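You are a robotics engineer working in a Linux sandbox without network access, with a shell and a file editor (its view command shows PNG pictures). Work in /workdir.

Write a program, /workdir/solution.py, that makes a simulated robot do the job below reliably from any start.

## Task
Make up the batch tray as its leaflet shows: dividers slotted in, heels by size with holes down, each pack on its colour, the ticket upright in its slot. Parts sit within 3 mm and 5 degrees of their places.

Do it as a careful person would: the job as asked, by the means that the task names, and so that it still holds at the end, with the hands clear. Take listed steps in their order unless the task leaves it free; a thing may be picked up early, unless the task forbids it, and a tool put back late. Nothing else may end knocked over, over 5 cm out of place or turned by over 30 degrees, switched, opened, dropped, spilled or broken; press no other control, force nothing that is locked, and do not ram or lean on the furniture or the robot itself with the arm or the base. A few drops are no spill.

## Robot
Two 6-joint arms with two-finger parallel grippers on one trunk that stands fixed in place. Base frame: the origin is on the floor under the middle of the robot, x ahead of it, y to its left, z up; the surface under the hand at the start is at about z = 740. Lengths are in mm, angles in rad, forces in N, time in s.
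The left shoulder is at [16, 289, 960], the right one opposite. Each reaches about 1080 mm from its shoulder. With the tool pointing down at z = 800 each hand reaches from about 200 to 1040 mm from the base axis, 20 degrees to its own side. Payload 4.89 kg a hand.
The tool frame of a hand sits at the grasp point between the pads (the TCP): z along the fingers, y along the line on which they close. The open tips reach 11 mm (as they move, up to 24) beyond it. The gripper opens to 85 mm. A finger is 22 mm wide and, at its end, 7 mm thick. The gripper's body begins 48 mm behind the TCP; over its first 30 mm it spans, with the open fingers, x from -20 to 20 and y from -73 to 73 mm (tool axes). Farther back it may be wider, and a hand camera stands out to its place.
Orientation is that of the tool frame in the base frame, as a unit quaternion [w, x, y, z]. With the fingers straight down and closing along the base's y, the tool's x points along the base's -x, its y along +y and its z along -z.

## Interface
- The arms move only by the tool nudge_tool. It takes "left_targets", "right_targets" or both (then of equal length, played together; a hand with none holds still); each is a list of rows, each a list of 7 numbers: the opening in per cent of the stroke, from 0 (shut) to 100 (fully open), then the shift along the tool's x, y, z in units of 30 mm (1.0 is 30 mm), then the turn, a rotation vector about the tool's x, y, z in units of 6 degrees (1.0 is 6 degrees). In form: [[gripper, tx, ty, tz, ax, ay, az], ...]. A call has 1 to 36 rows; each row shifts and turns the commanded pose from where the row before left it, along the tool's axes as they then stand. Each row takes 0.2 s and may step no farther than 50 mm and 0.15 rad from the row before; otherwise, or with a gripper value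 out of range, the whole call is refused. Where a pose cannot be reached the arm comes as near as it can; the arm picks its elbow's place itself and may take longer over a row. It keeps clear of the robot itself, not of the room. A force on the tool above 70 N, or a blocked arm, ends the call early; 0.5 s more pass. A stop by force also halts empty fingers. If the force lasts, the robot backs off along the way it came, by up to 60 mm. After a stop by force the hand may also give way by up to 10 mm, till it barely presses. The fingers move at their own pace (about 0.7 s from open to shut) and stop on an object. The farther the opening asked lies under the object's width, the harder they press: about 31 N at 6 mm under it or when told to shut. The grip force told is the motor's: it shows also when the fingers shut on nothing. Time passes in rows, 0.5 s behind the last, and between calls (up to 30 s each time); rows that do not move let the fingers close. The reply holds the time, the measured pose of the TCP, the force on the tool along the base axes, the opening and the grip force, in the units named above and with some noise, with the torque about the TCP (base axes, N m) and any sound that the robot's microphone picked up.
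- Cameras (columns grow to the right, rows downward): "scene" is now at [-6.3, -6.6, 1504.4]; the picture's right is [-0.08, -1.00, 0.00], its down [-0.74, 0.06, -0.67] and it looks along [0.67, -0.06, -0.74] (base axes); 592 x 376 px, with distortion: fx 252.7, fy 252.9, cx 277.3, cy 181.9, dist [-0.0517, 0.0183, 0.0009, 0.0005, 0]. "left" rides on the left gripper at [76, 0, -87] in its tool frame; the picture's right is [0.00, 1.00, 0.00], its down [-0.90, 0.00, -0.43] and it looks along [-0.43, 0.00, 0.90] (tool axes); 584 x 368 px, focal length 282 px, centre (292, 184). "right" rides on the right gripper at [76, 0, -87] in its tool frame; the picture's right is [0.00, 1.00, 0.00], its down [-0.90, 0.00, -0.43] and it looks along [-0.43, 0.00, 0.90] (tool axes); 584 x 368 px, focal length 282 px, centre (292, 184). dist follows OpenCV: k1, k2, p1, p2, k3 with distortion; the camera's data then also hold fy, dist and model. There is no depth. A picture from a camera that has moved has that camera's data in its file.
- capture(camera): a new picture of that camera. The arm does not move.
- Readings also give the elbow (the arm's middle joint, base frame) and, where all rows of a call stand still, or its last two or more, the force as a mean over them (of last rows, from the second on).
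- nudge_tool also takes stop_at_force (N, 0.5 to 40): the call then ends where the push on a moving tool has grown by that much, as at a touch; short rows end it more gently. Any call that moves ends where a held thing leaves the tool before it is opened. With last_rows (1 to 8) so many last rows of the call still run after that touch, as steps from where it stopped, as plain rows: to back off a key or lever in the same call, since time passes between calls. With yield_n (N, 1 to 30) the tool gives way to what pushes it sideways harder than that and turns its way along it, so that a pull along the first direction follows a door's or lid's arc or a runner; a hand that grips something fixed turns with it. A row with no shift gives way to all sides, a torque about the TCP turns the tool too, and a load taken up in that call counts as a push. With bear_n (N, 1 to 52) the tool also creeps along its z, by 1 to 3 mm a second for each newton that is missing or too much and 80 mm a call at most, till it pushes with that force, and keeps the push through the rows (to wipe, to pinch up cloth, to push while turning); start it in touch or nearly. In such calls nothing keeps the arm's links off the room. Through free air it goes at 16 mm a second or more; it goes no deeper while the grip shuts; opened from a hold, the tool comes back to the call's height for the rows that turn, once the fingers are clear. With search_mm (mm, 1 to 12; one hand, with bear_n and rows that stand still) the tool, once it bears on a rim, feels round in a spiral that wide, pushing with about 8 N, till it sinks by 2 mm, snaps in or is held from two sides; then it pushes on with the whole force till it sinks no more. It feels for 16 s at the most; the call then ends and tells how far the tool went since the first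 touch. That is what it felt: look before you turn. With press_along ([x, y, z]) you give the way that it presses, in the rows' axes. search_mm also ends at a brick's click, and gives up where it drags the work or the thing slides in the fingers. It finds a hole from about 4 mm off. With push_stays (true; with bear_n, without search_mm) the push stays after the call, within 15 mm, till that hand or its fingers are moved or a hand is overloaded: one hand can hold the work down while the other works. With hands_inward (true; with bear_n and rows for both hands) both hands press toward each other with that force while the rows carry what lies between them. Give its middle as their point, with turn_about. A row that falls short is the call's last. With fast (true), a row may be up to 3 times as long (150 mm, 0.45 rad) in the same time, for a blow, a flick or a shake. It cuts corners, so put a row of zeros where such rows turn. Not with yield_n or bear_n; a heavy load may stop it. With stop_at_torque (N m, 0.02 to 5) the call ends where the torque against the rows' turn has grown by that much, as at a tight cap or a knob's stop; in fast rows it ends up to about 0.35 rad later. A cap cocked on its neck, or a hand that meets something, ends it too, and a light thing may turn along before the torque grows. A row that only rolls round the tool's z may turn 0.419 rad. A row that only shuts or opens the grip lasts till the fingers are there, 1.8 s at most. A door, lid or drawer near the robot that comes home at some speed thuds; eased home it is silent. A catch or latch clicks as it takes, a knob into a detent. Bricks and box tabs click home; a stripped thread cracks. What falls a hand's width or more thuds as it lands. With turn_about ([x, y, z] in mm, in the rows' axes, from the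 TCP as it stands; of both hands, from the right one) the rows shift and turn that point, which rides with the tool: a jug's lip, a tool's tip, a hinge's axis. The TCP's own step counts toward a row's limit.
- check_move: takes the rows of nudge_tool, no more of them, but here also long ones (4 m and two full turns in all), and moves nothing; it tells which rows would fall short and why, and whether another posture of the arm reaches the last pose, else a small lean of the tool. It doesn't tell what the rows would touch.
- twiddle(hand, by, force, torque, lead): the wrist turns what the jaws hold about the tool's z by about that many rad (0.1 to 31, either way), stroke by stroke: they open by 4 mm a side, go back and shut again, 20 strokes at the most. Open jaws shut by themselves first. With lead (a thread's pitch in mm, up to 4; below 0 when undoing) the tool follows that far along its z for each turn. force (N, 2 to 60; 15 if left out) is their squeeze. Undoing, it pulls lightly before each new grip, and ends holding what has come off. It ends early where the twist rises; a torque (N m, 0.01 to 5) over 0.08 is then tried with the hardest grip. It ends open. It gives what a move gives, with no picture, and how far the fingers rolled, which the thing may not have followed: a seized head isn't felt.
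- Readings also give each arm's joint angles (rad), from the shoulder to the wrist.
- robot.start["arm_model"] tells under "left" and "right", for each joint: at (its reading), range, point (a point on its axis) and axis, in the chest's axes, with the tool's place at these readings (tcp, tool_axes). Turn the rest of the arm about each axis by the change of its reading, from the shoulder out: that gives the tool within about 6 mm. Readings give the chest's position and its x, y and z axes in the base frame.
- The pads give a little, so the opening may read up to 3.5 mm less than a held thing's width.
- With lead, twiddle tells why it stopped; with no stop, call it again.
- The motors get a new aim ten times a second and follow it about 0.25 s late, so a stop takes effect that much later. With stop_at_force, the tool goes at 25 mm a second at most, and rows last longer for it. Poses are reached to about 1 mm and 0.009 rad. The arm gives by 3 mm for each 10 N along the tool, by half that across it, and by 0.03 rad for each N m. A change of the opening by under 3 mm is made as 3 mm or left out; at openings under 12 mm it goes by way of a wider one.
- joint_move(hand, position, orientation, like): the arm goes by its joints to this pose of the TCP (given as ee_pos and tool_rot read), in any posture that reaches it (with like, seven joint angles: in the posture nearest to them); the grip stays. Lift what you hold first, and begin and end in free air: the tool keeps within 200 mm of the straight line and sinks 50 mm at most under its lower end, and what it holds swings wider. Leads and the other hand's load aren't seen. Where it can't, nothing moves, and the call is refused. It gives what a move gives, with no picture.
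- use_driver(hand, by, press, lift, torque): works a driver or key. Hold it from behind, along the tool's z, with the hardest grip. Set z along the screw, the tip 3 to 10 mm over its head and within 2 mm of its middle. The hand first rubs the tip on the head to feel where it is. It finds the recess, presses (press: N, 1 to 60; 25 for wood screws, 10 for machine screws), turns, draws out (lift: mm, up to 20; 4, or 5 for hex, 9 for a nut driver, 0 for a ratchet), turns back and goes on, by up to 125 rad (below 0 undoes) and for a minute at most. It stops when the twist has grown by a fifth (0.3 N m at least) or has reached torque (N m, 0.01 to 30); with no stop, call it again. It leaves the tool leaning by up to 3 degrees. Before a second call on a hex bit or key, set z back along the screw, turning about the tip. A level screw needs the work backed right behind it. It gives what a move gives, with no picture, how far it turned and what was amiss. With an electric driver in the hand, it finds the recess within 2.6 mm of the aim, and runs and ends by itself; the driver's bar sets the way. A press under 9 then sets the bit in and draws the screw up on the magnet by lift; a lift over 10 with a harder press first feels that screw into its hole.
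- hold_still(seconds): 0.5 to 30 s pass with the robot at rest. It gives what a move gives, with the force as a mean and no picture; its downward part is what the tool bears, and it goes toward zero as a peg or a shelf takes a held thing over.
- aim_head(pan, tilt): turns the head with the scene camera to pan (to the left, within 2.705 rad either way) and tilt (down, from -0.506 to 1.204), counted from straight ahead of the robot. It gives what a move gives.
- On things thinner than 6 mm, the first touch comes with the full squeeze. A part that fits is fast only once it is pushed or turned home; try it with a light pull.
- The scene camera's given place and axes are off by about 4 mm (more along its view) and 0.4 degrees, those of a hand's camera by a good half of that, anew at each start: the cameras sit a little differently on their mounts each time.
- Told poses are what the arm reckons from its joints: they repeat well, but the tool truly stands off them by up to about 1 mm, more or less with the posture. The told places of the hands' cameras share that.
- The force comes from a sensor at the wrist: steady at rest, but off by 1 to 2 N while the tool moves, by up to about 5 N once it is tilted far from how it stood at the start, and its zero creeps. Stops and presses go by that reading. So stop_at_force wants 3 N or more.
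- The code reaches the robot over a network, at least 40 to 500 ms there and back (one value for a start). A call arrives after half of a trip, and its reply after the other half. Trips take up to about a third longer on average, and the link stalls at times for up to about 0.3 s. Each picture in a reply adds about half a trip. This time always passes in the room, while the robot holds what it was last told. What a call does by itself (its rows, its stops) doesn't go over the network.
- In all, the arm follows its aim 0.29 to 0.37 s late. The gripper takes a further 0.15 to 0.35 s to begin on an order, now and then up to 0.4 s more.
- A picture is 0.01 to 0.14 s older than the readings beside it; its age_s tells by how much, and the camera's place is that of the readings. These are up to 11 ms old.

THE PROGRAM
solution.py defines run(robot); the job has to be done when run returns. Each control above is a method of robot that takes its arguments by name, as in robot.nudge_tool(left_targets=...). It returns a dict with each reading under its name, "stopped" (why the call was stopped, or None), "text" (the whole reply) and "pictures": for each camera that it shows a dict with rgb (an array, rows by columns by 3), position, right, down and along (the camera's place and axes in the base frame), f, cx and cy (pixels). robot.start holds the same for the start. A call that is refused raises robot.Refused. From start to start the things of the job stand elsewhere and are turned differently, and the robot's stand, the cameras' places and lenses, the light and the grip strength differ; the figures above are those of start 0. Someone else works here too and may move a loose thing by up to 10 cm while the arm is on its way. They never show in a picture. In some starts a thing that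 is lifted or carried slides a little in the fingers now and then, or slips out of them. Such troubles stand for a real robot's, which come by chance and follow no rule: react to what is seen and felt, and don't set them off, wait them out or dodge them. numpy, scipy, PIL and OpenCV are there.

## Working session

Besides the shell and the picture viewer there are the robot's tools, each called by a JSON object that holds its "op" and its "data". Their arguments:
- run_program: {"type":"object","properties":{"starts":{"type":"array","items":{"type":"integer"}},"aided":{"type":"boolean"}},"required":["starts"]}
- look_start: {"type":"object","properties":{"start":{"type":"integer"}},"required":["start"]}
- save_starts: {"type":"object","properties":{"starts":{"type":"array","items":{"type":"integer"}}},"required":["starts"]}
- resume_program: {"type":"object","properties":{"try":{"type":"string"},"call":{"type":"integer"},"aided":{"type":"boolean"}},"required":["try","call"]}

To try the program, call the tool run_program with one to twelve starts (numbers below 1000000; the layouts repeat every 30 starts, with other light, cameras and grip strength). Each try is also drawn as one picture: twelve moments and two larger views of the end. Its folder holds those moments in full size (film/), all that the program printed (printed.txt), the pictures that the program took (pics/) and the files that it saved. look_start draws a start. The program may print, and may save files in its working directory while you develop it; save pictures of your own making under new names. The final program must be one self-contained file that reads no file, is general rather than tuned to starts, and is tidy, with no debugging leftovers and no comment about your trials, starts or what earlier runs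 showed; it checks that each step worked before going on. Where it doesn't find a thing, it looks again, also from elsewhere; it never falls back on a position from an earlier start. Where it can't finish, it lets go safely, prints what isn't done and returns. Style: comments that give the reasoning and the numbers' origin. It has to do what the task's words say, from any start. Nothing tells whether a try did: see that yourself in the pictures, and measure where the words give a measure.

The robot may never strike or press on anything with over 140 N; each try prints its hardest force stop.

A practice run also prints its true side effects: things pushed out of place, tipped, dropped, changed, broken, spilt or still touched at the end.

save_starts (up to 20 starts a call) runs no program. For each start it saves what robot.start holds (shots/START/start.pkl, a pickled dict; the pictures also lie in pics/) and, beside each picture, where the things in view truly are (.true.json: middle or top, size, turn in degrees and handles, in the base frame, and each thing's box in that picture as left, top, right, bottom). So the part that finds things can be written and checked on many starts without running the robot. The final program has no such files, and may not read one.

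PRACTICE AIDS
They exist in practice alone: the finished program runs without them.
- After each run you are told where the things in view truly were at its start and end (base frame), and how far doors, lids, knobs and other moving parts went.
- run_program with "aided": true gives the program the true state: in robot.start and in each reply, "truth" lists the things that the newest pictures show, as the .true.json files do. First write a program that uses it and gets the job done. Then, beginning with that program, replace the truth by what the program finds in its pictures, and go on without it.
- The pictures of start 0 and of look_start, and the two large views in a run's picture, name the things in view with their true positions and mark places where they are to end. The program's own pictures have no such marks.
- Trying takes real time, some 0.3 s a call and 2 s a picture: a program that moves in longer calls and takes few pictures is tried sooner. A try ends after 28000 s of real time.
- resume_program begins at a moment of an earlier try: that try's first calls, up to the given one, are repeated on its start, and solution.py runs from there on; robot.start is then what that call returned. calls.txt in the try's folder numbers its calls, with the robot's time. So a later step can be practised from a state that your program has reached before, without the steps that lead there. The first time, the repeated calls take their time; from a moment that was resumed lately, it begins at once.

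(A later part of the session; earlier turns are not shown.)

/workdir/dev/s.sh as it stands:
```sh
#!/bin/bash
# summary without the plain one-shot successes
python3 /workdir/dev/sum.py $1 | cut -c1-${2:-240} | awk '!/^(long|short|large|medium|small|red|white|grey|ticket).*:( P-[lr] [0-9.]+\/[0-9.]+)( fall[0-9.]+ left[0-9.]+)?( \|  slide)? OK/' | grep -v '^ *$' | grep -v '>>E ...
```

{"op": "run_program", "data": {"starts": [108,110,115,101,116,117,118,119,120,121,122,123]}}

```text
start 108: the program ran to its end; ended at 763 s after 333 calls; force stops 0; side effects: none; picture: runs/017_start108/film.png
truly, at the start (base frame, mm): wooden batch tray middle [697.0, -7.0, 754.0], turned -90.0 degrees; small bare heel middle [701.0, -356.0, 748.0], turned 88.0 degrees; small bare heel middle [780.0, 410.0, 748.0], turned -174.0 degrees; banded pack of grey covers middle [607.0, -261.0, 751.0], turned 23.0 degrees; medium bare heel middle [597.0, 439.0, 749.0], turned -140.0 degrees; medium bare heel middle [715.0, -456.0, 749.0], turned 150.0 degrees; banded pack of white covers middle [778.0, -271.0, 751.0], turned -104.0 degrees; large bare heel middle [941.0, -396.0, 751.0], turned 111.0 degrees; large bare heel middle [689.0, 432.0, 751.0], turned -156.0 degrees; banded pack of red covers middle [968.0, -244.0, 751.0], turned 69.0 degrees; long divider middle [712.0, 347.0, 757.0], turned -2.0 degrees; short divider middle [710.0, 287.0, 757.0], turned -2.0 degrees; long divider middle [711.0, 317.0, 757.0], turned -2.0 degrees; short divider middle [708.0, 257.0, 757.0], turned -2.0 degrees; yellow batch ticket middle [885.0, 74.0, 775.0], turned -89.0 degrees; divider rack middle [710.0, 302.0, 747.0], turned -92.0 degrees
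truly, at the end (base frame, mm): wooden batch tray middle [697.0, -1.0, 754.0], turned -89.0 degrees; small bare heel middle [611.0, 33.0, 754.0], turned -90.0 degrees; small bare heel middle [609.0, 117.0, 754.0], turned -90.0 degrees; banded pack of grey covers middle [611.0, -84.0, 757.0], turned -90.0 degrees; medium bare heel middle [688.0, 117.0, 756.0], turned -91.0 degrees; medium bare heel middle [688.0, 35.0, 756.0], turned -90.0 degrees; banded pack of white covers middle [689.0, -83.0, 757.0], turned -91.0 degrees; large bare heel middle [768.0, 37.0, 757.0], turned -90.0 degrees; large bare heel middle [766.0, 118.0, 757.0], turned -89.0 degrees; banded pack of red covers middle [767.0, -81.0, 757.0], turned -92.0 degrees; long divider middle [728.0, -1.0, 757.0], turned -89.0 degrees; short divider middle [689.0, 77.0, 757.0], turned 0.0 degrees; long divider middle [651.0, -2.0, 757.0], turned -89.0 degrees; short divider middle [690.0, -5.0, 757.0], turned 1.0 degrees; yellow batch ticket middle [822.0, -82.0, 779.0], turned -90.0 degrees; feed plate middle [660.0, -560.0, 761.0], turned 0.0 degrees
Trying again, as the part has left the fingers.
The long divider did not go in and is put aside.
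Trying again, as the red pack is not where it should be.
The tray is made up, and every part was seen in its place.

start 110: the program ran to its end; ended at 611 s after 255 calls; force stops 0; side effects: none; picture: runs/017_start110/film.png
truly, at the start (base frame, mm): wooden batch tray middle [585.0, 12.0, 754.0], turned -90.0 degrees; small bare heel middle [475.0, -489.0, 748.0], turned 168.0 degrees; small bare heel middle [655.0, 384.0, 748.0], turned -177.0 degrees; banded pack of grey covers middle [532.0, -333.0, 751.0], turned -63.0 degrees; medium bare heel middle [469.0, 415.0, 749.0], turned -154.0 degrees; medium bare heel middle [712.0, -410.0, 749.0], turned -74.0 degrees; banded pack of white covers middle [799.0, -291.0, 751.0], turned 176.0 degrees; large bare heel middle [820.0, -400.0, 751.0], turned -139.0 degrees; large bare heel middle [570.0, 476.0, 751.0], turned -86.0 degrees; banded pack of red covers middle [650.0, -255.0, 751.0], turned 104.0 degrees; long divider middle [579.0, 321.0, 757.0], turned -5.0 degrees; short divider middle [574.0, 261.0, 757.0], turned -5.0 degrees; long divider middle [577.0, 291.0, 757.0], turned -5.0 degrees; short divider middle [571.0, 231.0, 757.0], turned -5.0 degrees; yellow batch ticket middle [794.0, 150.0, 775.0], turned -56.0 degrees; bridge bar middle [720.0, -525.0, 745.0], turned -88.0 degrees
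truly, at the end (base frame, mm): wooden batch tray middle [583.0, 15.0, 754.0], turned -89.0 degrees; small bare heel middle [499.0, 51.0, 754.0], turned -89.0 degrees; small bare heel middle [497.0, 133.0, 754.0], turned -89.0 degrees; banded pack of grey covers middle [497.0, -68.0, 757.0], turned -89.0 degrees; medium bare heel middle [576.0, 135.0, 756.0], turned -90.0 degrees; medium bare heel middle [576.0, 51.0, 756.0], turned -91.0 degrees; banded pack of white covers middle [578.0, -68.0, 757.0], turned -90.0 degrees; large bare heel middle [653.0, 52.0, 757.0], turned -88.0 degrees; large bare heel middle [654.0, 136.0, 757.0], turned -87.0 degrees; banded pack of red covers middle [655.0, -67.0, 757.0], turned -90.0 degrees; long divider middle [616.0, 15.0, 757.0], turned -89.0 degrees; short divider middle [576.0, 92.0, 757.0], turned 1.0 degrees; long divider middle [538.0, 14.0, 757.0], turned -89.0 degrees; short divider middle [577.0, 10.0, 757.0], turned 1.0 degrees; yellow batch ticket middle [709.0, -66.0, 779.0], turned -89.0 degrees; address label middle [653.0, 535.0, 815.0], turned -90.0 degrees
The tray is made up, and every part was seen in its place.

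start 115: the program ran to its end; ended at 682 s after 310 calls; force stops 0; side effects: none; picture: runs/017_start115/film.png
truly, at the start (base frame, mm): wooden batch tray middle [737.0, -93.0, 754.0], turned -85.0 degrees; small bare heel middle [612.0, -527.0, 748.0], turned 122.0 degrees; small bare heel middle [984.0, 236.0, 748.0], turned -15.0 degrees; banded pack of grey covers middle [634.0, -359.0, 751.0], turned -103.0 degrees; medium bare heel middle [633.0, 287.0, 749.0], turned 100.0 degrees; medium bare heel middle [735.0, -529.0, 749.0], turned -49.0 degrees; banded pack of white covers middle [900.0, -384.0, 751.0], turned -169.0 degrees; large bare heel middle [837.0, -552.0, 751.0], turned 43.0 degrees; large bare heel middle [756.0, 315.0, 751.0], turned -80.0 degrees; banded pack of red covers middle [752.0, -401.0, 751.0], turned -109.0 degrees; long divider middle [775.0, 204.0, 757.0], turned 1.0 degrees; short divider middle [776.0, 144.0, 757.0], turned 1.0 degrees; long divider middle [775.0, 174.0, 757.0], turned 1.0 degrees; short divider middle [776.0, 114.0, 757.0], turned 1.0 degrees; yellow batch ticket middle [921.0, -83.0, 775.0], turned -96.0 degrees; divider rack middle [776.0, 159.0, 747.0], turned -89.0 degrees
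truly, at the end (base frame, mm): wooden batch tray middle [737.0, -91.0, 754.0], turned -85.0 degrees; small bare heel middle [649.0, -61.0, 754.0], turned -85.0 degrees; small bare heel middle [643.0, 21.0, 754.0], turned -85.0 degrees; banded pack of grey covers middle [658.0, -179.0, 757.0], turned -85.0 degrees; medium bare heel middle [719.0, 28.0, 756.0], turned -85.0 degrees; medium bare heel middle [726.0, -54.0, 756.0], turned -86.0 degrees; banded pack of white covers middle [737.0, -173.0, 757.0], turned -86.0 degrees; large bare heel middle [799.0, 34.0, 757.0], turned -85.0 degrees; large bare heel middle [805.0, -49.0, 757.0], turned -85.0 degrees; banded pack of red covers middle [815.0, -166.0, 757.0], turned -86.0 degrees; long divider middle [769.0, -88.0, 757.0], turned -85.0 degrees; short divider middle [723.0, -14.0, 757.0], turned 5.0 degrees; long divider middle [690.0, -94.0, 757.0], turned -85.0 degrees; short divider middle [730.0, -95.0, 757.0], turned 5.0 degrees; yellow batch ticket middle [869.0, -162.0, 779.0], turned -85.0 degrees
Trying again, as the part has left the fingers.
Trying again, as the part has left the fingers.
The tray is made up, and every part was seen in its place.

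start 101: the program ran to its end; ended at 593 s after 295 calls; force stops 0; side effects: none; picture: runs/017_start101/film.png
truly, at the start (base frame, mm): wooden batch tray middle [644.0, 65.0, 754.0], turned -90.0 degrees; small bare heel middle [518.0, -321.0, 748.0], turned -115.0 degrees; small bare heel middle [807.0, 414.0, 748.0], turned 22.0 degrees; banded pack of grey covers middle [553.0, -193.0, 751.0], turned 38.0 degrees; medium bare heel middle [573.0, 463.0, 749.0], turned 12.0 degrees; medium bare heel middle [524.0, -418.0, 749.0], turned -53.0 degrees; banded pack of white covers middle [870.0, -255.0, 751.0], turned 103.0 degrees; large bare heel middle [807.0, -398.0, 751.0], turned 40.0 degrees; large bare heel middle [666.0, 448.0, 751.0], turned 40.0 degrees; banded pack of red covers middle [713.0, -210.0, 751.0], turned -77.0 degrees; long divider middle [655.0, 350.0, 757.0], turned 0.0 degrees; short divider middle [655.0, 290.0, 757.0], turned 0.0 degrees; long divider middle [655.0, 320.0, 757.0], turned 0.0 degrees; short divider middle [655.0, 260.0, 757.0], turned 0.0 degrees; yellow batch ticket middle [826.0, 112.0, 775.0], turned -74.0 degrees; divider rack middle [655.0, 305.0, 747.0], turned -90.0 degrees
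truly, at the end (base frame, mm): wooden batch tray middle [642.0, 67.0, 754.0], turned -89.0 degrees; small bare heel middle [556.0, 103.0, 754.0], turned -89.0 degrees; small bare heel middle [555.0, 185.0, 754.0], turned -89.0 degrees; banded pack of grey covers middle [556.0, -16.0, 757.0], turned -89.0 degrees; medium bare heel middle [633.0, 185.0, 756.0], turned -90.0 degrees; medium bare heel middle [634.0, 104.0, 756.0], turned -89.0 degrees; banded pack of white covers middle [636.0, -15.0, 757.0], turned -90.0 degrees; large bare heel middle [712.0, 104.0, 757.0], turned -91.0 degrees; large bare heel middle [712.0, 187.0, 757.0], turned -89.0 degrees; banded pack of red covers middle [713.0, -13.0, 757.0], turned -91.0 degrees; long divider middle [674.0, 68.0, 757.0], turned -89.0 degrees; short divider middle [634.0, 145.0, 757.0], turned 1.0 degrees; long divider middle [596.0, 67.0, 757.0], turned -89.0 degrees; short divider middle [635.0, 63.0, 757.0], turned 1.0 degrees; yellow batch ticket middle [768.0, -13.0, 779.0], turned -89.0 degrees; star nut middle [513.0, -650.0, 749.0], turned -90.0 degrees
Trying again, as the part has left the fingers.
Trying again, as the fingers did not get hold of the small heel.
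The tray is made up, and every part was seen in its place.

start 116: the program ran to its end; ended at 572 s after 269 calls; force stops 0; side effects: none; picture: runs/017_start116/film.png
truly, at the start (base frame, mm): wooden batch tray middle [689.0, 106.0, 754.0], turned 91.0 degrees; small bare heel middle [559.0, -377.0, 748.0], turned -145.0 degrees; small bare heel middle [865.0, 482.0, 748.0], turned 157.0 degrees; banded pack of grey covers middle [582.0, -247.0, 751.0], turned -109.0 degrees; medium bare heel middle [570.0, 346.0, 749.0], turned 41.0 degrees; medium bare heel middle [741.0, -337.0, 749.0], turned 174.0 degrees; banded pack of white covers middle [897.0, -176.0, 751.0], turned -106.0 degrees; large bare heel middle [828.0, -331.0, 751.0], turned -112.0 degrees; large bare heel middle [694.0, 517.0, 751.0], turned 92.0 degrees; banded pack of red covers middle [726.0, -167.0, 751.0], turned -88.0 degrees; long divider middle [780.0, 415.0, 757.0], turned 6.0 degrees; short divider middle [786.0, 356.0, 757.0], turned 6.0 degrees; long divider middle [783.0, 385.0, 757.0], turned 6.0 degrees; short divider middle [789.0, 326.0, 757.0], turned 6.0 degrees; yellow batch ticket middle [894.0, 218.0, 775.0], turned -81.0 degrees; feed plate middle [660.0, -460.0, 761.0], turned 0.0 degrees
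truly, at the end (base frame, mm): wooden batch tray middle [687.0, 108.0, 754.0], turned 91.0 degrees; small bare heel middle [774.0, -9.0, 754.0], turned 91.0 degrees; small bare heel middle [773.0, 75.0, 754.0], turned 91.0 degrees; banded pack of grey covers middle [772.0, 191.0, 757.0], turned 92.0 degrees; medium bare heel middle [695.0, 71.0, 756.0], turned 92.0 degrees; medium bare heel middle [696.0, -10.0, 756.0], turned 92.0 degrees; banded pack of white covers middle [692.0, 190.0, 757.0], turned 91.0 degrees; large bare heel middle [618.0, -13.0, 757.0], turned 90.0 degrees; large bare heel middle [616.0, 70.0, 757.0], turned 91.0 degrees; banded pack of red covers middle [616.0, 189.0, 757.0], turned 91.0 degrees; long divider middle [655.0, 108.0, 757.0], turned 91.0 degrees; short divider middle [696.0, 31.0, 757.0], turned 1.0 degrees; long divider middle [734.0, 109.0, 757.0], turned 91.0 degrees; short divider middle [694.0, 112.0, 757.0], turned 1.0 degrees; yellow batch ticket middle [560.0, 188.0, 779.0], turned -89.0 degrees; star nut middle [563.0, -600.0, 749.0], turned -90.0 degrees
The tray is made up, and every part was seen in its place.

start 117: the program ran to its end; ended at 608 s after 279 calls; force stops 0; side effects: none; picture: runs/017_start117/film.png
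truly, at the start (base frame, mm): wooden batch tray middle [655.0, -13.0, 754.0], turned -92.0 degrees; small bare heel middle [521.0, -457.0, 748.0], turned 5.0 degrees; small bare heel middle [862.0, 388.0, 748.0], turned -31.0 degrees; banded pack of grey covers middle [498.0, -303.0, 751.0], turned -31.0 degrees; medium bare heel middle [628.0, 470.0, 749.0], turned -85.0 degrees; medium bare heel middle [659.0, -472.0, 749.0], turned 170.0 degrees; banded pack of white covers middle [788.0, -269.0, 751.0], turned 142.0 degrees; large bare heel middle [905.0, -344.0, 751.0], turned -91.0 degrees; large bare heel middle [654.0, 383.0, 751.0], turned 19.0 degrees; banded pack of red covers middle [657.0, -332.0, 751.0], turned -75.0 degrees; long divider middle [654.0, 310.0, 757.0], turned -2.0 degrees; short divider middle [652.0, 250.0, 757.0], turned -2.0 degrees; long divider middle [653.0, 280.0, 757.0], turned -2.0 degrees; short divider middle [651.0, 220.0, 757.0], turned -2.0 degrees; yellow batch ticket middle [860.0, -16.0, 775.0], turned -100.0 degrees; divider rack middle [652.0, 265.0, 747.0], turned -92.0 degrees
truly, at the end (base frame, mm): wooden batch tray middle [655.0, -11.0, 754.0], turned -92.0 degrees; small bare heel middle [571.0, 29.0, 754.0], turned -92.0 degrees; small bare heel middle [573.0, 110.0, 754.0], turned -92.0 degrees; banded pack of grey covers middle [567.0, -90.0, 757.0], turned -92.0 degrees; medium bare heel middle [651.0, 109.0, 756.0], turned -92.0 degrees; medium bare heel middle [649.0, 26.0, 756.0], turned -92.0 degrees; banded pack of white covers middle [645.0, -93.0, 757.0], turned -90.0 degrees; large bare heel middle [728.0, 24.0, 757.0], turned -93.0 degrees; large bare heel middle [730.0, 107.0, 757.0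], turned -91.0 degrees; banded pack of red covers middle [723.0, -94.0, 757.0], turned -93.0 degrees; long divider middle [687.0, -12.0, 757.0], turned -92.0 degrees; short divider middle [650.0, 67.0, 757.0], turned -2.0 degrees; long divider middle [609.0, -9.0, 757.0], turned -92.0 degrees; short divider middle [648.0, -15.0, 757.0], turned -2.0 degrees; yellow batch ticket middle [777.0, -96.0, 779.0], turned -92.0 degrees; address label middle [703.0, 535.0, 815.0], turned -90.0 degrees
Trying again, as the grey pack is not where it should be.
The tray is made up, and every part was seen in its place.

start 118: the program ran to its end; ended at 634 s after 294 calls; force stops 0; side effects: none; picture: runs/017_start118/film.png
truly, at the start (base frame, mm): wooden batch tray middle [726.0, -103.0, 754.0], turned -92.0 degrees; small bare heel middle [612.0, -478.0, 748.0], turned -90.0 degrees; small bare heel middle [972.0, 285.0, 748.0], turned 9.0 degrees; banded pack of grey covers middle [617.0, -359.0, 751.0], turned -92.0 degrees; medium bare heel middle [702.0, 260.0, 749.0], turned -8.0 degrees; medium bare heel middle [724.0, -548.0, 749.0], turned -17.0 degrees; banded pack of white covers middle [1014.0, -340.0, 751.0], turned 135.0 degrees; large bare heel middle [834.0, -522.0, 751.0], turned -89.0 degrees; large bare heel middle [694.0, 342.0, 751.0], turned -20.0 degrees; banded pack of red covers middle [804.0, -385.0, 751.0], turned -40.0 degrees; long divider middle [796.0, 192.0, 757.0], turned 3.0 degrees; short divider middle [800.0, 132.0, 757.0], turned 3.0 degrees; long divider middle [798.0, 162.0, 757.0], turned 3.0 degrees; short divider middle [801.0, 102.0, 757.0], turned 3.0 degrees; yellow batch ticket middle [920.0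, 37.0, 775.0], turned -106.0 degrees; divider rack middle [799.0, 147.0, 747.0], turned -87.0 degrees
truly, at the end (base frame, mm): wooden batch tray middle [725.0, -101.0, 754.0], turned -92.0 degrees; small bare heel middle [641.0, -59.0, 754.0], turned -92.0 degrees; small bare heel middle [645.0, 22.0, 754.0], turned -92.0 degrees; banded pack of grey covers middle [635.0, -177.0, 757.0], turned -92.0 degrees; medium bare heel middle [723.0, 17.0, 756.0], turned -92.0 degrees; medium bare heel middle [718.0, -64.0, 756.0], turned -93.0 degrees; banded pack of white covers middle [713.0, -183.0, 757.0], turned -92.0 degrees; large bare heel middle [797.0, -67.0, 757.0], turned -90.0 degrees; large bare heel middle [800.0, 16.0, 757.0], turned -92.0 degrees; banded pack of red covers middle [791.0, -184.0, 757.0], turned -92.0 degrees; long divider middle [756.0, -102.0, 757.0], turned -92.0 degrees; short divider middle [721.0, -23.0, 757.0], turned -2.0 degrees; long divider middle [679.0, -99.0, 757.0], turned -92.0 degrees; short divider middle [718.0, -104.0, 757.0], turned -2.0 degrees; yellow batch ticket middle [846.0, -188.0, 779.0], turned -93.0 degrees
The white pack did not go in and is put aside.
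The tray is made up, and every part was seen in its place.

start 119: the program ran to its end; ended at 620 s after 285 calls; force stops 0; side effects: none; picture: runs/017_start119/film.png
truly, at the start (base frame, mm): wooden batch tray middle [657.0, 52.0, 754.0], turned -92.0 degrees; small bare heel middle [549.0, -416.0, 748.0], turned -179.0 degrees; small bare heel middle [787.0, 417.0, 748.0], turned -170.0 degrees; banded pack of grey covers middle [545.0, -256.0, 751.0], turned 141.0 degrees; medium bare heel middle [594.0, 477.0, 749.0], turned 25.0 degrees; medium bare heel middle [855.0, -386.0, 749.0], turned 146.0 degrees; banded pack of white covers middle [864.0, -244.0, 751.0], turned -84.0 degrees; large bare heel middle [760.0, -278.0, 751.0], turned -78.0 degrees; large bare heel middle [703.0, 462.0, 751.0], turned 88.0 degrees; banded pack of red covers middle [661.0, -259.0, 751.0], turned -81.0 degrees; long divider middle [639.0, 358.0, 757.0], turned 1.0 degrees; short divider middle [640.0, 298.0, 757.0], turned 1.0 degrees; long divider middle [639.0, 328.0, 757.0], turned 1.0 degrees; short divider middle [640.0, 268.0, 757.0], turned 1.0 degrees; yellow batch ticket middle [860.0, 89.0, 775.0], turned -106.0 degrees; divider rack middle [640.0, 313.0, 747.0], turned -89.0 degrees
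truly, at the end (base frame, mm): wooden batch tray middle [655.0, 55.0, 754.0], turned -91.0 degrees; small bare heel middle [572.0, 93.0, 754.0], turned -93.0 degrees; small bare heel middle [573.0, 176.0, 754.0], turned -92.0 degrees; banded pack of grey covers middle [567.0, -23.0, 757.0], turned -92.0 degrees; medium bare heel middle [651.0, 174.0, 756.0], turned -93.0 degrees; medium bare heel middle [650.0, 92.0, 756.0], turned -94.0 degrees; banded pack of white covers middle [645.0, -27.0, 757.0], turned -90.0 degrees; large bare heel middle [730.0, 173.0, 757.0], turned -91.0 degrees; large bare heel middle [728.0, 90.0, 757.0], turned -92.0 degrees; banded pack of red covers middle [724.0, -28.0, 757.0], turned -92.0 degrees; long divider middle [687.0, 54.0, 757.0], turned -92.0 degrees; short divider middle [650.0, 133.0, 757.0], turned -2.0 degrees; long divider middle [609.0, 56.0, 757.0], turned -91.0 degrees; short divider middle [648.0, 51.0, 757.0], turned -1.0 degrees; yellow batch ticket middle [778.0, -29.0, 779.0], turned -92.0 degrees; star nut middle [513.0, -650.0, 749.0], turned -90.0 degrees
The tray is made up, and every part was seen in its place.

start 120: the program ran to its end; ended at 512 s after 172 calls; force stops 0; side effects: none; picture: runs/017_start120/film.png
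truly, at the start (base frame, mm): wooden batch tray middle [651.0, -49.0, 754.0], turned -91.0 degrees; small bare heel middle [510.0, -474.0, 748.0], turned -98.0 degrees; small bare heel middle [734.0, 363.0, 748.0], turned 123.0 degrees; banded pack of grey covers middle [558.0, -315.0, 751.0], turned -101.0 degrees; medium bare heel middle [517.0, 378.0, 749.0], turned 51.0 degrees; medium bare heel middle [597.0, -458.0, 749.0], turned 116.0 degrees; banded pack of white covers middle [850.0, -298.0, 751.0], turned -16.0 degrees; large bare heel middle [702.0, -458.0, 751.0], turned 8.0 degrees; large bare heel middle [601.0, 346.0, 751.0], turned 88.0 degrees; banded pack of red covers middle [707.0, -313.0, 751.0], turned -106.0 degrees; long divider middle [691.0, 259.0, 757.0], turned -12.0 degrees; short divider middle [678.0, 201.0, 757.0], turned -12.0 degrees; long divider middle [684.0, 230.0, 757.0], turned -12.0 degrees; short divider middle [671.0, 172.0, 757.0], turned -12.0 degrees; yellow batch ticket middle [825.0, 22.0, 775.0], turned -95.0 degrees; divider rack middle [681.0, 216.0, 747.0], turned -102.0 degrees
truly, at the end (base frame, mm): wooden batch tray middle [651.0, -49.0, 754.0], turned -91.0 degrees; small bare heel middle [510.0, -474.0, 748.0], turned -98.0 degrees; small bare heel middle [734.0, 363.0, 748.0], turned 123.0 degrees; banded pack of grey covers middle [558.0, -315.0, 751.0], turned -101.0 degrees; medium bare heel middle [517.0, 378.0, 749.0], turned 51.0 degrees; medium bare heel middle [597.0, -458.0, 749.0], turned 116.0 degrees; banded pack of white covers middle [850.0, -298.0, 751.0], turned -16.0 degrees; large bare heel middle [702.0, -458.0, 751.0], turned 8.0 degrees; large bare heel middle [601.0, 346.0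, 751.0], turned 88.0 degrees; banded pack of red covers middle [707.0, -313.0, 751.0], turned -106.0 degrees; long divider middle [691.0, 259.0, 757.0], turned -12.0 degrees; short divider middle [678.0, 201.0, 757.0], turned -12.0 degrees; long divider middle [684.0, 230.0, 757.0], turned -12.0 degrees; short divider middle [671.0, 172.0, 757.0], turned -12.0 degrees; yellow batch ticket middle [825.0, 22.0, 775.0], turned -95.0 degrees; address label middle [703.0, 485.0, 815.0], turned -90.0 degrees
Stopped, as the white pack was not found. Not done: everything.

start 121: the program ran to its end; ended at 614 s after 290 calls; force stops 0; side effects: none; picture: runs/017_start121/film.png
truly, at the start (base frame, mm): wooden batch tray middle [707.0, -110.0, 754.0], turned -90.0 degrees; small bare heel middle [622.0, -439.0, 748.0], turned 100.0 degrees; small bare heel middle [901.0, 251.0, 748.0], turned 88.0 degrees; banded pack of grey covers middle [532.0, -361.0, 751.0], turned 65.0 degrees; medium bare heel middle [697.0, 421.0, 749.0], turned -81.0 degrees; medium bare heel middle [626.0, -524.0, 749.0], turned 30.0 degrees; banded pack of white covers middle [850.0, -395.0, 751.0], turned 134.0 degrees; large bare heel middle [812.0, -551.0, 751.0], turned 165.0 degrees; large bare heel middle [725.0, 297.0, 751.0], turned -90.0 degrees; banded pack of red covers middle [708.0, -384.0, 751.0], turned -82.0 degrees; long divider middle [681.0, 197.0, 757.0], turned -1.0 degrees; short divider middle [680.0, 137.0, 757.0], turned -1.0 degrees; long divider middle [680.0, 167.0, 757.0], turned -1.0 degrees; short divider middle [679.0, 107.0, 757.0], turned -1.0 degrees; yellow batch ticket middle [894.0, 49.0, 775.0], turned -84.0 degrees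; divider rack middle [680.0, 152.0, 747.0], turned -91.0 degrees
truly, at the end (base frame, mm): wooden batch tray middle [708.0, -107.0, 754.0], turned -90.0 degrees; small bare heel middle [622.0, -70.0, 754.0], turned -89.0 degrees; small bare heel middle [622.0, 11.0, 754.0], turned -89.0 degrees; banded pack of grey covers middle [621.0, -188.0, 757.0], turned -90.0 degrees; medium bare heel middle [701.0, -71.0, 756.0], turned -90.0 degrees; medium bare heel middle [701.0, 12.0, 756.0], turned -91.0 degrees; banded pack of white covers middle [699.0, -189.0, 757.0], turned -90.0 degrees; large bare heel middle [779.0, -71.0, 757.0], turned -92.0 degrees; large bare heel middle [779.0, 13.0, 757.0], turned -90.0 degrees; banded pack of red covers middle [780.0, -187.0, 757.0], turned -90.0 degrees; long divider middle [740.0, -106.0, 757.0], turned -90.0 degrees; short divider middle [700.0, -29.0, 757.0], turned 0.0 degrees; long divider middle [661.0, -107.0, 757.0], turned -90.0 degrees; short divider middle [701.0, -110.0, 757.0], turned 0.0 degrees; yellow batch ticket middle [833.0, -189.0, 779.0], turned -90.0 degrees; address label middle [753.0, 435.0, 815.0], turned -90.0 degrees
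The tray is made up, and every part was seen in its place.

start 122: the program ran to its end; ended at 613 s after 281 calls; force stops 0; side effects: none; picture: runs/017_start122/film.png
truly, at the start (base frame, mm): wooden batch tray middle [580.0, -2.0, 754.0], turned -94.0 degrees; small bare heel middle [637.0, -486.0, 748.0], turned 179.0 degrees; small bare heel middle [783.0, 368.0, 748.0], turned 154.0 degrees; banded pack of grey covers middle [508.0, -286.0, 751.0], turned -63.0 degrees; medium bare heel middle [454.0, 351.0, 749.0], turned 101.0 degrees; medium bare heel middle [628.0, -416.0, 749.0], turned -2.0 degrees; banded pack of white covers middle [785.0, -286.0, 751.0], turned -70.0 degrees; large bare heel middle [743.0, -417.0, 751.0], turned 40.0 degrees; large bare heel middle [549.0, 380.0, 751.0], turned -78.0 degrees; banded pack of red covers middle [625.0, -297.0, 751.0], turned -84.0 degrees; long divider middle [618.0, 299.0, 757.0], turned -2.0 degrees; short divider middle [617.0, 239.0, 757.0], turned -2.0 degrees; long divider middle [617.0, 269.0, 757.0], turned -2.0 degrees; short divider middle [616.0, 209.0, 757.0], turned -2.0 degrees; yellow batch ticket middle [766.0, 61.0, 775.0], turned -77.0 degrees; divider rack middle [617.0, 254.0, 747.0], turned -92.0 degrees
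truly, at the end (base frame, mm): wooden batch tray middle [579.0, 1.0, 754.0], turned -94.0 degrees; small bare heel middle [497.0, 44.0, 754.0], turned -94.0 degrees; small bare heel middle [502.0, 124.0, 754.0], turned -94.0 degrees; banded pack of grey covers middle [489.0, -76.0, 757.0], turned -94.0 degrees; medium bare heel middle [579.0, 120.0, 756.0], turned -93.0 degrees; medium bare heel middle [574.0, 38.0, 756.0], turned -94.0 degrees; banded pack of white covers middle [566.0, -80.0, 757.0], turned -93.0 degrees; large bare heel middle [651.0, 33.0, 757.0], turned -94.0 degrees; large bare heel middle [657.0, 114.0, 757.0], turned -96.0 degrees; banded pack of red covers middle [644.0, -84.0, 757.0], turned -95.0 degrees; long divider middle [610.0, -1.0, 757.0], turned -94.0 degrees; short divider middle [577.0, 79.0, 757.0], turned -4.0 degrees; long divider middle [533.0, 4.0, 757.0], turned -94.0 degrees; short divider middle [572.0, -3.0, 757.0], turned -4.0 degrees; yellow batch ticket middle [698.0, -88.0, 779.0], turned -94.0 degrees; address label middle [653.0, 535.0, 815.0], turned -90.0 degrees
The tray is made up, and every part was seen in its place.

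start 123: the program ran to its end; ended at 618 s after 282 calls; force stops 0; side effects: none; picture: runs/017_start123/film.png
truly, at the start (base frame, mm): wooden batch tray middle [632.0, 52.0, 754.0], turned -90.0 degrees; small bare heel middle [540.0, -433.0, 748.0], turned -35.0 degrees; small bare heel middle [830.0, 427.0, 748.0], turned 67.0 degrees; banded pack of grey covers middle [495.0, -282.0, 751.0], turned 114.0 degrees; medium bare heel middle [520.0, 455.0, 749.0], turned -133.0 degrees; medium bare heel middle [675.0, -427.0, 749.0], turned 66.0 degrees; banded pack of white covers middle [954.0, -183.0, 751.0], turned 70.0 degrees; large bare heel middle [849.0, -282.0, 751.0], turned -2.0 degrees; large bare heel middle [611.0, 480.0, 751.0], turned 83.0 degrees; banded pack of red covers middle [709.0, -253.0, 751.0], turned -82.0 degrees; long divider middle [631.0, 356.0, 757.0], turned -2.0 degrees; short divider middle [629.0, 296.0, 757.0], turned -2.0 degrees; long divider middle [630.0, 326.0, 757.0], turned -2.0 degrees; short divider middle [627.0, 266.0, 757.0], turned -2.0 degrees; yellow batch ticket middle [812.0, 141.0, 775.0], turned -84.0 degrees; divider rack middle [629.0, 311.0, 747.0], turned -92.0 degrees
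truly, at the end (base frame, mm): wooden batch tray middle [631.0, 54.0, 754.0], turned -89.0 degrees; small bare heel middle [545.0, 90.0, 754.0], turned -90.0 degrees; small bare heel middle [544.0, 172.0, 754.0], turned -89.0 degrees; banded pack of grey covers middle [545.0, -28.0, 757.0], turned -89.0 degrees; medium bare heel middle [623.0, 173.0, 756.0], turned -89.0 degrees; medium bare heel middle [624.0, 91.0, 756.0], turned -90.0 degrees; banded pack of white covers middle [625.0, -29.0, 757.0], turned -90.0 degrees; large bare heel middle [701.0, 92.0, 757.0], turned -87.0 degrees; large bare heel middle [700.0, 174.0, 757.0], turned -89.0 degrees; banded pack of red covers middle [702.0, -28.0, 757.0], turned -90.0 degrees; long divider middle [663.0, 54.0, 757.0], turned -89.0 degrees; short divider middle [623.0, 132.0, 757.0], turned 1.0 degrees; long divider middle [584.0, 54.0, 757.0], turned -89.0 degrees; short divider middle [624.0, 50.0, 757.0], turned 1.0 degrees; yellow batch ticket middle [756.0, -27.0, 779.0], turned -89.0 degrees; star nut middle [513.0, -650.0, 749.0], turned -90.0 degrees
The tray is made up, and every part was seen in its place.
```

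```bash
cd /workdir && ls runs/017_start120 | head -80; cat runs/017_start120/log.txt | cut -c1-200; dev/s.sh 017
```

```text
cal.pickle
calls.txt
film
film.png
log.txt
p002.pkl
p003.pkl
p005.pkl
p006.pkl
p008.pkl
p009.pkl
p012.pkl
p014.pkl
p016.pkl
p019.pkl
p021.pkl
p023.pkl
p026.pkl
p027.pkl
p029.pkl
p030.pkl
p032.pkl
p033.pkl
p036.pkl
p038.pkl
p040.pkl
p042.pkl
p043.pkl
p045.pkl
p046.pkl
p048.pkl
p049.pkl
p052.pkl
p054.pkl
p056.pkl
p059.pkl
p060.pkl
p062.pkl
p063.pkl
p065.pkl
p066.pkl
p069.pkl
p071.pkl
p073.pkl
p075.pkl
p076.pkl
p078.pkl
p079.pkl
p081.pkl
p082.pkl
p085.pkl
p087.pkl
p089.pkl
p091.pkl
p093.pkl
p095.pkl
p097.pkl
p099.pkl
p101.pkl
p103.pkl
p105.pkl
p107.pkl
p110.pkl
p112.pkl
p114.pkl
p116.pkl
p118.pkl
p120.pkl
p123.pkl
p124.pkl
p126.pkl
p127.pkl
p129.pkl
p130.pkl
p133.pkl
p135.pkl
p137.pkl
p140.pkl
p141.pkl
p143.pkl
  #2 picture left
  #3 picture right
  #5 picture left
  #6 picture right
  #8 picture left
  #9 picture right
  #12 picture right
  #14 picture right
  #16 picture right
  #19 picture left
  #21 picture left
  #23 picture left
tray [643.9  -48.79 740.    -0.    -0.   -91.04] {'left': array([ 1.86, -0.47, -0.9 , -0.01, -0.  , -0.  ]), 'right': array([-1.32, -0.45,  1.42,  0.  , -0.  , -0.  ])} [0.87 0.91 0.91 0.95 0.41 0.4 ]
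rack 0.34536475171189435 [680.56 212.99 746.     0.     0.   -11.98]
  large heel 0.99 [ 700.95 -458.89    8.06]
  medium heel 0.87 [ 595.8  -458.06  115.85]
  small heel 0.92 [ 508.08 -474.09  -97.85]
  large heel 0.54 [599.68 342.59  88.82]
  medium heel 0.65 [517.02 375.29  50.53]
  small heel 0.5 [733.61 359.95 120.07]
  red pack 0.77 [ 706.36 -313.77 -106.6 ]
  white pack 0.71 [ 848.84 -298.43  -16.46]
  grey pack 0.73 [ 557.69 -315.54 -101.58]
  ticket 0.64 [825.67  21.63 -95.63]
  #26 picture left
  #27 picture right
  #29 picture left
  #30 picture right
  #32 picture left
  #33 picture right
  upright long divider 0.85 [688.17 257.81 746.     0.     0.   -12.61]
  #36 picture left
  #38 picture left
  #40 picture left
  upright long divider 0.78 [691.51 258.06 746.     0.     0.   -12.63]
  tumbled 0.74 [691.54 258.01 745.37  -0.47  -0.07 -12.69]
  found 
  #42 picture left
  #43 picture right
  #45 picture left
  #46 picture right
  #48 picture left
  #49 picture right
  upright short divider 0.91 [676.83 198.49 746.     0.     0.   -12.33]
  #52 picture left
  #54 picture left
  #56 picture left
  upright short divider 0.74 [670.42 170.09 746.     0.     0.   167.32]
  tumbled 0.86 [670.52 170.36 744.76  -0.12   0.29 167.29]
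  found 
  #59 picture left
  #60 picture right
  #62 picture left
  #63 picture right
  #65 picture left
  #66 picture right
  upright long divider 0.81 [682.   228.41 746.     0.     0.   -12.56]
  tumbled 0.51 [897.48 -22.37 760.14 -41.59 -26.84  87.14]
  #69 picture left
  #71 picture left
  #73 picture left
  upright long divider 0.74 [685.19 228.67 746.     0.     0.   -12.65]
  tumbled 0.7 [685.2  228.93 745.41   0.4   -0.17 -12.71]
  found 
  #75 picture left
  #76 picture right
  #78 picture left
  #79 picture right
  #81 picture left
  #82 picture right
  upright short divider 0.9 [676.91 198.55 746.     0.     0.   167.73]
  #85 picture left
  #87 picture left
  #89 picture left
  upright short divider 0.84 [676.68 199.56 746.     0.     0.   167.36]
  found 
  #91 picture left
  #93 picture left
  #95 picture left
  upright large heel 0.57 [599.67 344.34 740.     0.     0.    87.3 ]
  tumbled 0.76 [601.06 344.49 737.24  -0.55  -0.62  87.59]
  found 
  #97 picture left
  #99 picture left
  #101 picture left
  upright medium heel 0.53 [517.04 376.98 740.     0.     0.    49.79]
  tumbled 0.69 [517.34 376.75 737.18  -0.28   1.11  50.88]
  found 
  #103 picture left
  #105 picture left
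  #107 picture left
  upright small heel 0.65 [733.36 361.36 740.     0.     0.   123.08]
  tumbled 0.72 [615.95 244.03 779.41  40.73   8.65 -19.4 ]
  found 
  #110 picture right
  #112 picture right
  #114 picture right
  upright red pack 0.69 [ 706.37 -314.    740.     -0.     -0.   -106.59]
  tumbled 0.75 [ 846.71 -298.09  738.47    3.33    0.89  -15.01]
  found 
  #116 picture right
  #118 picture right
  #120 picture right
  upright white pack 0.25 [ 722.59 -168.97  746.     -0.     -0.   -103.05]
  tumbled 0.57 [ 711.65 -312.32  743.79    0.32   -5.82 -103.72]
  #123 picture left
  #124 picture right
  #126 picture left
  #127 picture right
  #129 picture left
  #130 picture right
  upright white pack 0.71 [ 559.02 -313.76  740.     -0.     -0.   -101.3 ]
  tumbled 0.86 [ 566.81 -125.58  715.04   -2.23   -8.52  -90.17]
  #133 picture right
  #135 picture right
  #137 picture right
  upright white pack 0.23 [ 558.45 -137.88  746.     -0.     -0.    -96.1 ]
  tumbled 0.65 [ 641.03 -133.97  727.47   -5.61    0.08  -94.18]
  #140 picture left
  #141 picture right
  #143 picture left
  #144 picture right
  #146 picture left
  #147 picture right
  upright white pack 0.7 [ 706.22 -319.75  740.     -0.     -0.   -108.13]
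  tumbled 0.7 [ 709.28 -311.87  740.93    0.03   -3.34 -105.09]
  #150 picture right
  #152 picture right
  #154 picture right
  upright white pack 0.57 [ 706.34 -319.84  740.     -0.     -0.   -108.24]
  tumbled 0.62 [ 705.68 -318.13  742.44    1.98    5.03 -107.6 ]
  #157 picture left
  #158 picture right
  #160 picture left
  #161 picture right
  #163 picture left
  #164 picture right
  upright white pack 0.65 [ 559.01 -313.29  740.     -0.     -0.   -101.4 ]
  tumbled 0.81 [ 558.53 -316.58  732.69   -8.62   -2.78 -103.19]
  #167 picture right
  #169 picture right
  #171 picture right
  upright white pack 0.55 [ 559.   -314.89  740.     -0.     -0.   -101.65]
  tumbled 0.56 [ 559.23 -315.87  739.42   -1.46   -2.39 -102.08]
FAILED the white pack was not found
END 511.8
== runs/017_start101
long divider t=104: P-l 4.1/0.0 >>TROUBLE the part has left the fingers
    [found ] |  P-l 4.1/0.0 OK -0.0 0.6 0.0
small heel t=399: P-r 4.4/0.0 >>TROUBLE the fingers did not get hold of the small heel
    [found ] |  P-r 4.4/0.0 OK 0.0 -0.1 -0.1
 >>FINAL [] [0.6 0.5 0.1 0.  1.  1.  0.7 0.4 0.4 0.3 0.7 0.8 1.  1.4]
== runs/017_start108
long divider t=104: P-l 4.5/0.0 <#56>slip >>TROUBLE the part has left the fingers
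    [found ] |  P-l 4.5/0.0 [found ] |  P-l 4.5/0.0 OK -0.0 -0.4 0.0
red pack t=545: P-r 8.9/2.3 >>TROUBLE the red pack is not where it should be
    [found ] |  slide |  slide OK -1.1 -0.7 -2.4
 >>FINAL [] [0.4 0.1 0.1 0.2 0.9 0.4 0.7 0.9 0.8 1.7 1.4 1.3 1.6 0.8]
== runs/017_start110
 [found ] |  P-l 4.0/0.0 OK 0.0 0.7 0.1
 >>FINAL [] [0.3 0.2 0.2 0.4 1.5 1.2 1.2 0.7 0.4 0.8 0.3 1.  1.5 0.6]
== runs/017_start115
 [found ] |  P-l 5.3/0.0 OK 0.0 0.1 -0.1
small heel t=399: P-l 7.6/2.3 >>TROUBLE the part has left the fingers
    [found ] |  P-l 7.5/2.3 OK -0.3 0.5 -0.2
white pack t=536: P-r 5.5/0.0 <#252>slip >>TROUBLE the part has left the fingers
    [found ] |  P-r 5.6/0.0 fall0.1 left0.6 OK 0.4 0.6 -0.7
 >>FINAL [] [0.6 0.1 0.  0.1 1.6 1.4 0.6 0.2 1.1 1.  1.2 1.1 0.3 0.8]
== runs/017_start116
 >>FINAL [] [0.3 0.4 0.4 0.1 0.5 0.5 1.2 0.  0.3 1.8 1.1 1.1 1.1 0.5]
== runs/017_start117
medium heel t=324: P-r 34.2/10.3 |  P-r 10.1/0.0 fall5.3 left0.5 OK 0.6 -0.1 0.0
grey pack t=503: P-r 4.1/0.0 >>TROUBLE the grey pack is not where it should be
    [found ] |  P-r 4.0/0.0 OK 0.3 0.0 -0.2
 >>FINAL [] [0.1 0.1 0.2 0.5 0.9 0.9 0.2 0.8 0.5 0.4 0.4 0.9 0.7 0.8]
== runs/017_start118
 [found ] |  P-l 5.4/0.0 OK 0.0 0.6 0.1
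medium heel t=316: P-r 35.8/10.3 |  P-r 10.9/0.0 fall5.7 left1.0 OK 0.6 -0.6 0.1
white pack t=473: P-r 18.4/4.7 [found ] |  P-r 18.0/4.7 fall1.5 left0.3 OK -0.2 -0.1 0.8
 >>FINAL [] [0.3 0.8 0.1 0.4 0.9 1.  1.8 0.9 1.1 1.6 1.9 0.2 1.6 1.7]
== runs/017_start119
 [found ] [found ] [found ] [found ] |  P-l 4.3/0.0 OK -0.0 0.3 0.2
 >>FINAL [] [0.6 0.3 0.1 0.4 1.3 1.2 0.3 1.1 0.2 2.2 1.4 0.2 1.6 1.4]
== runs/017_start120
 [found ] [found ] [found ] [found ] [found ] [found ] [found ] [found ] >>FAILED the white pack was not found
== runs/017_start121
 [found ] |  P-l 4.9/0.0 OK 0.0 0.3 -0.1
large heel t=238: P-r 31.5/9.3 |  P-r 9.2/0.0 fall4.7 left1.0 OK 1.2 0.1 -2.0
medium heel t=323: P-l 36.2/12.7 |  P-l 10.6/0.0 fall5.3 left0.9 |  slide OK 1.6 0.5 -0.1
 >>FINAL [] [0.7 0.1 0.1 0.4 2.  1.8 1.4 1.9 1.  0.3 1.6 1.4 1.4 1.4]
== runs/017_start122
 >>FINAL [] [0.6 0.1 0.1 0.5 1.1 1.2 0.5 1.3 1.  0.5 1.2 1.1 0.5 0.2]
== runs/017_start123
 [found ] [found ] |  P-l 4.2/0.0 OK -0.0 -0.1 0.0
 >>FINAL [] [0.5 0.2 0.3 0.4 0.3 0.5 0.5 1.  0.3 0.4 0.6 0.7 1.  0.6]
```

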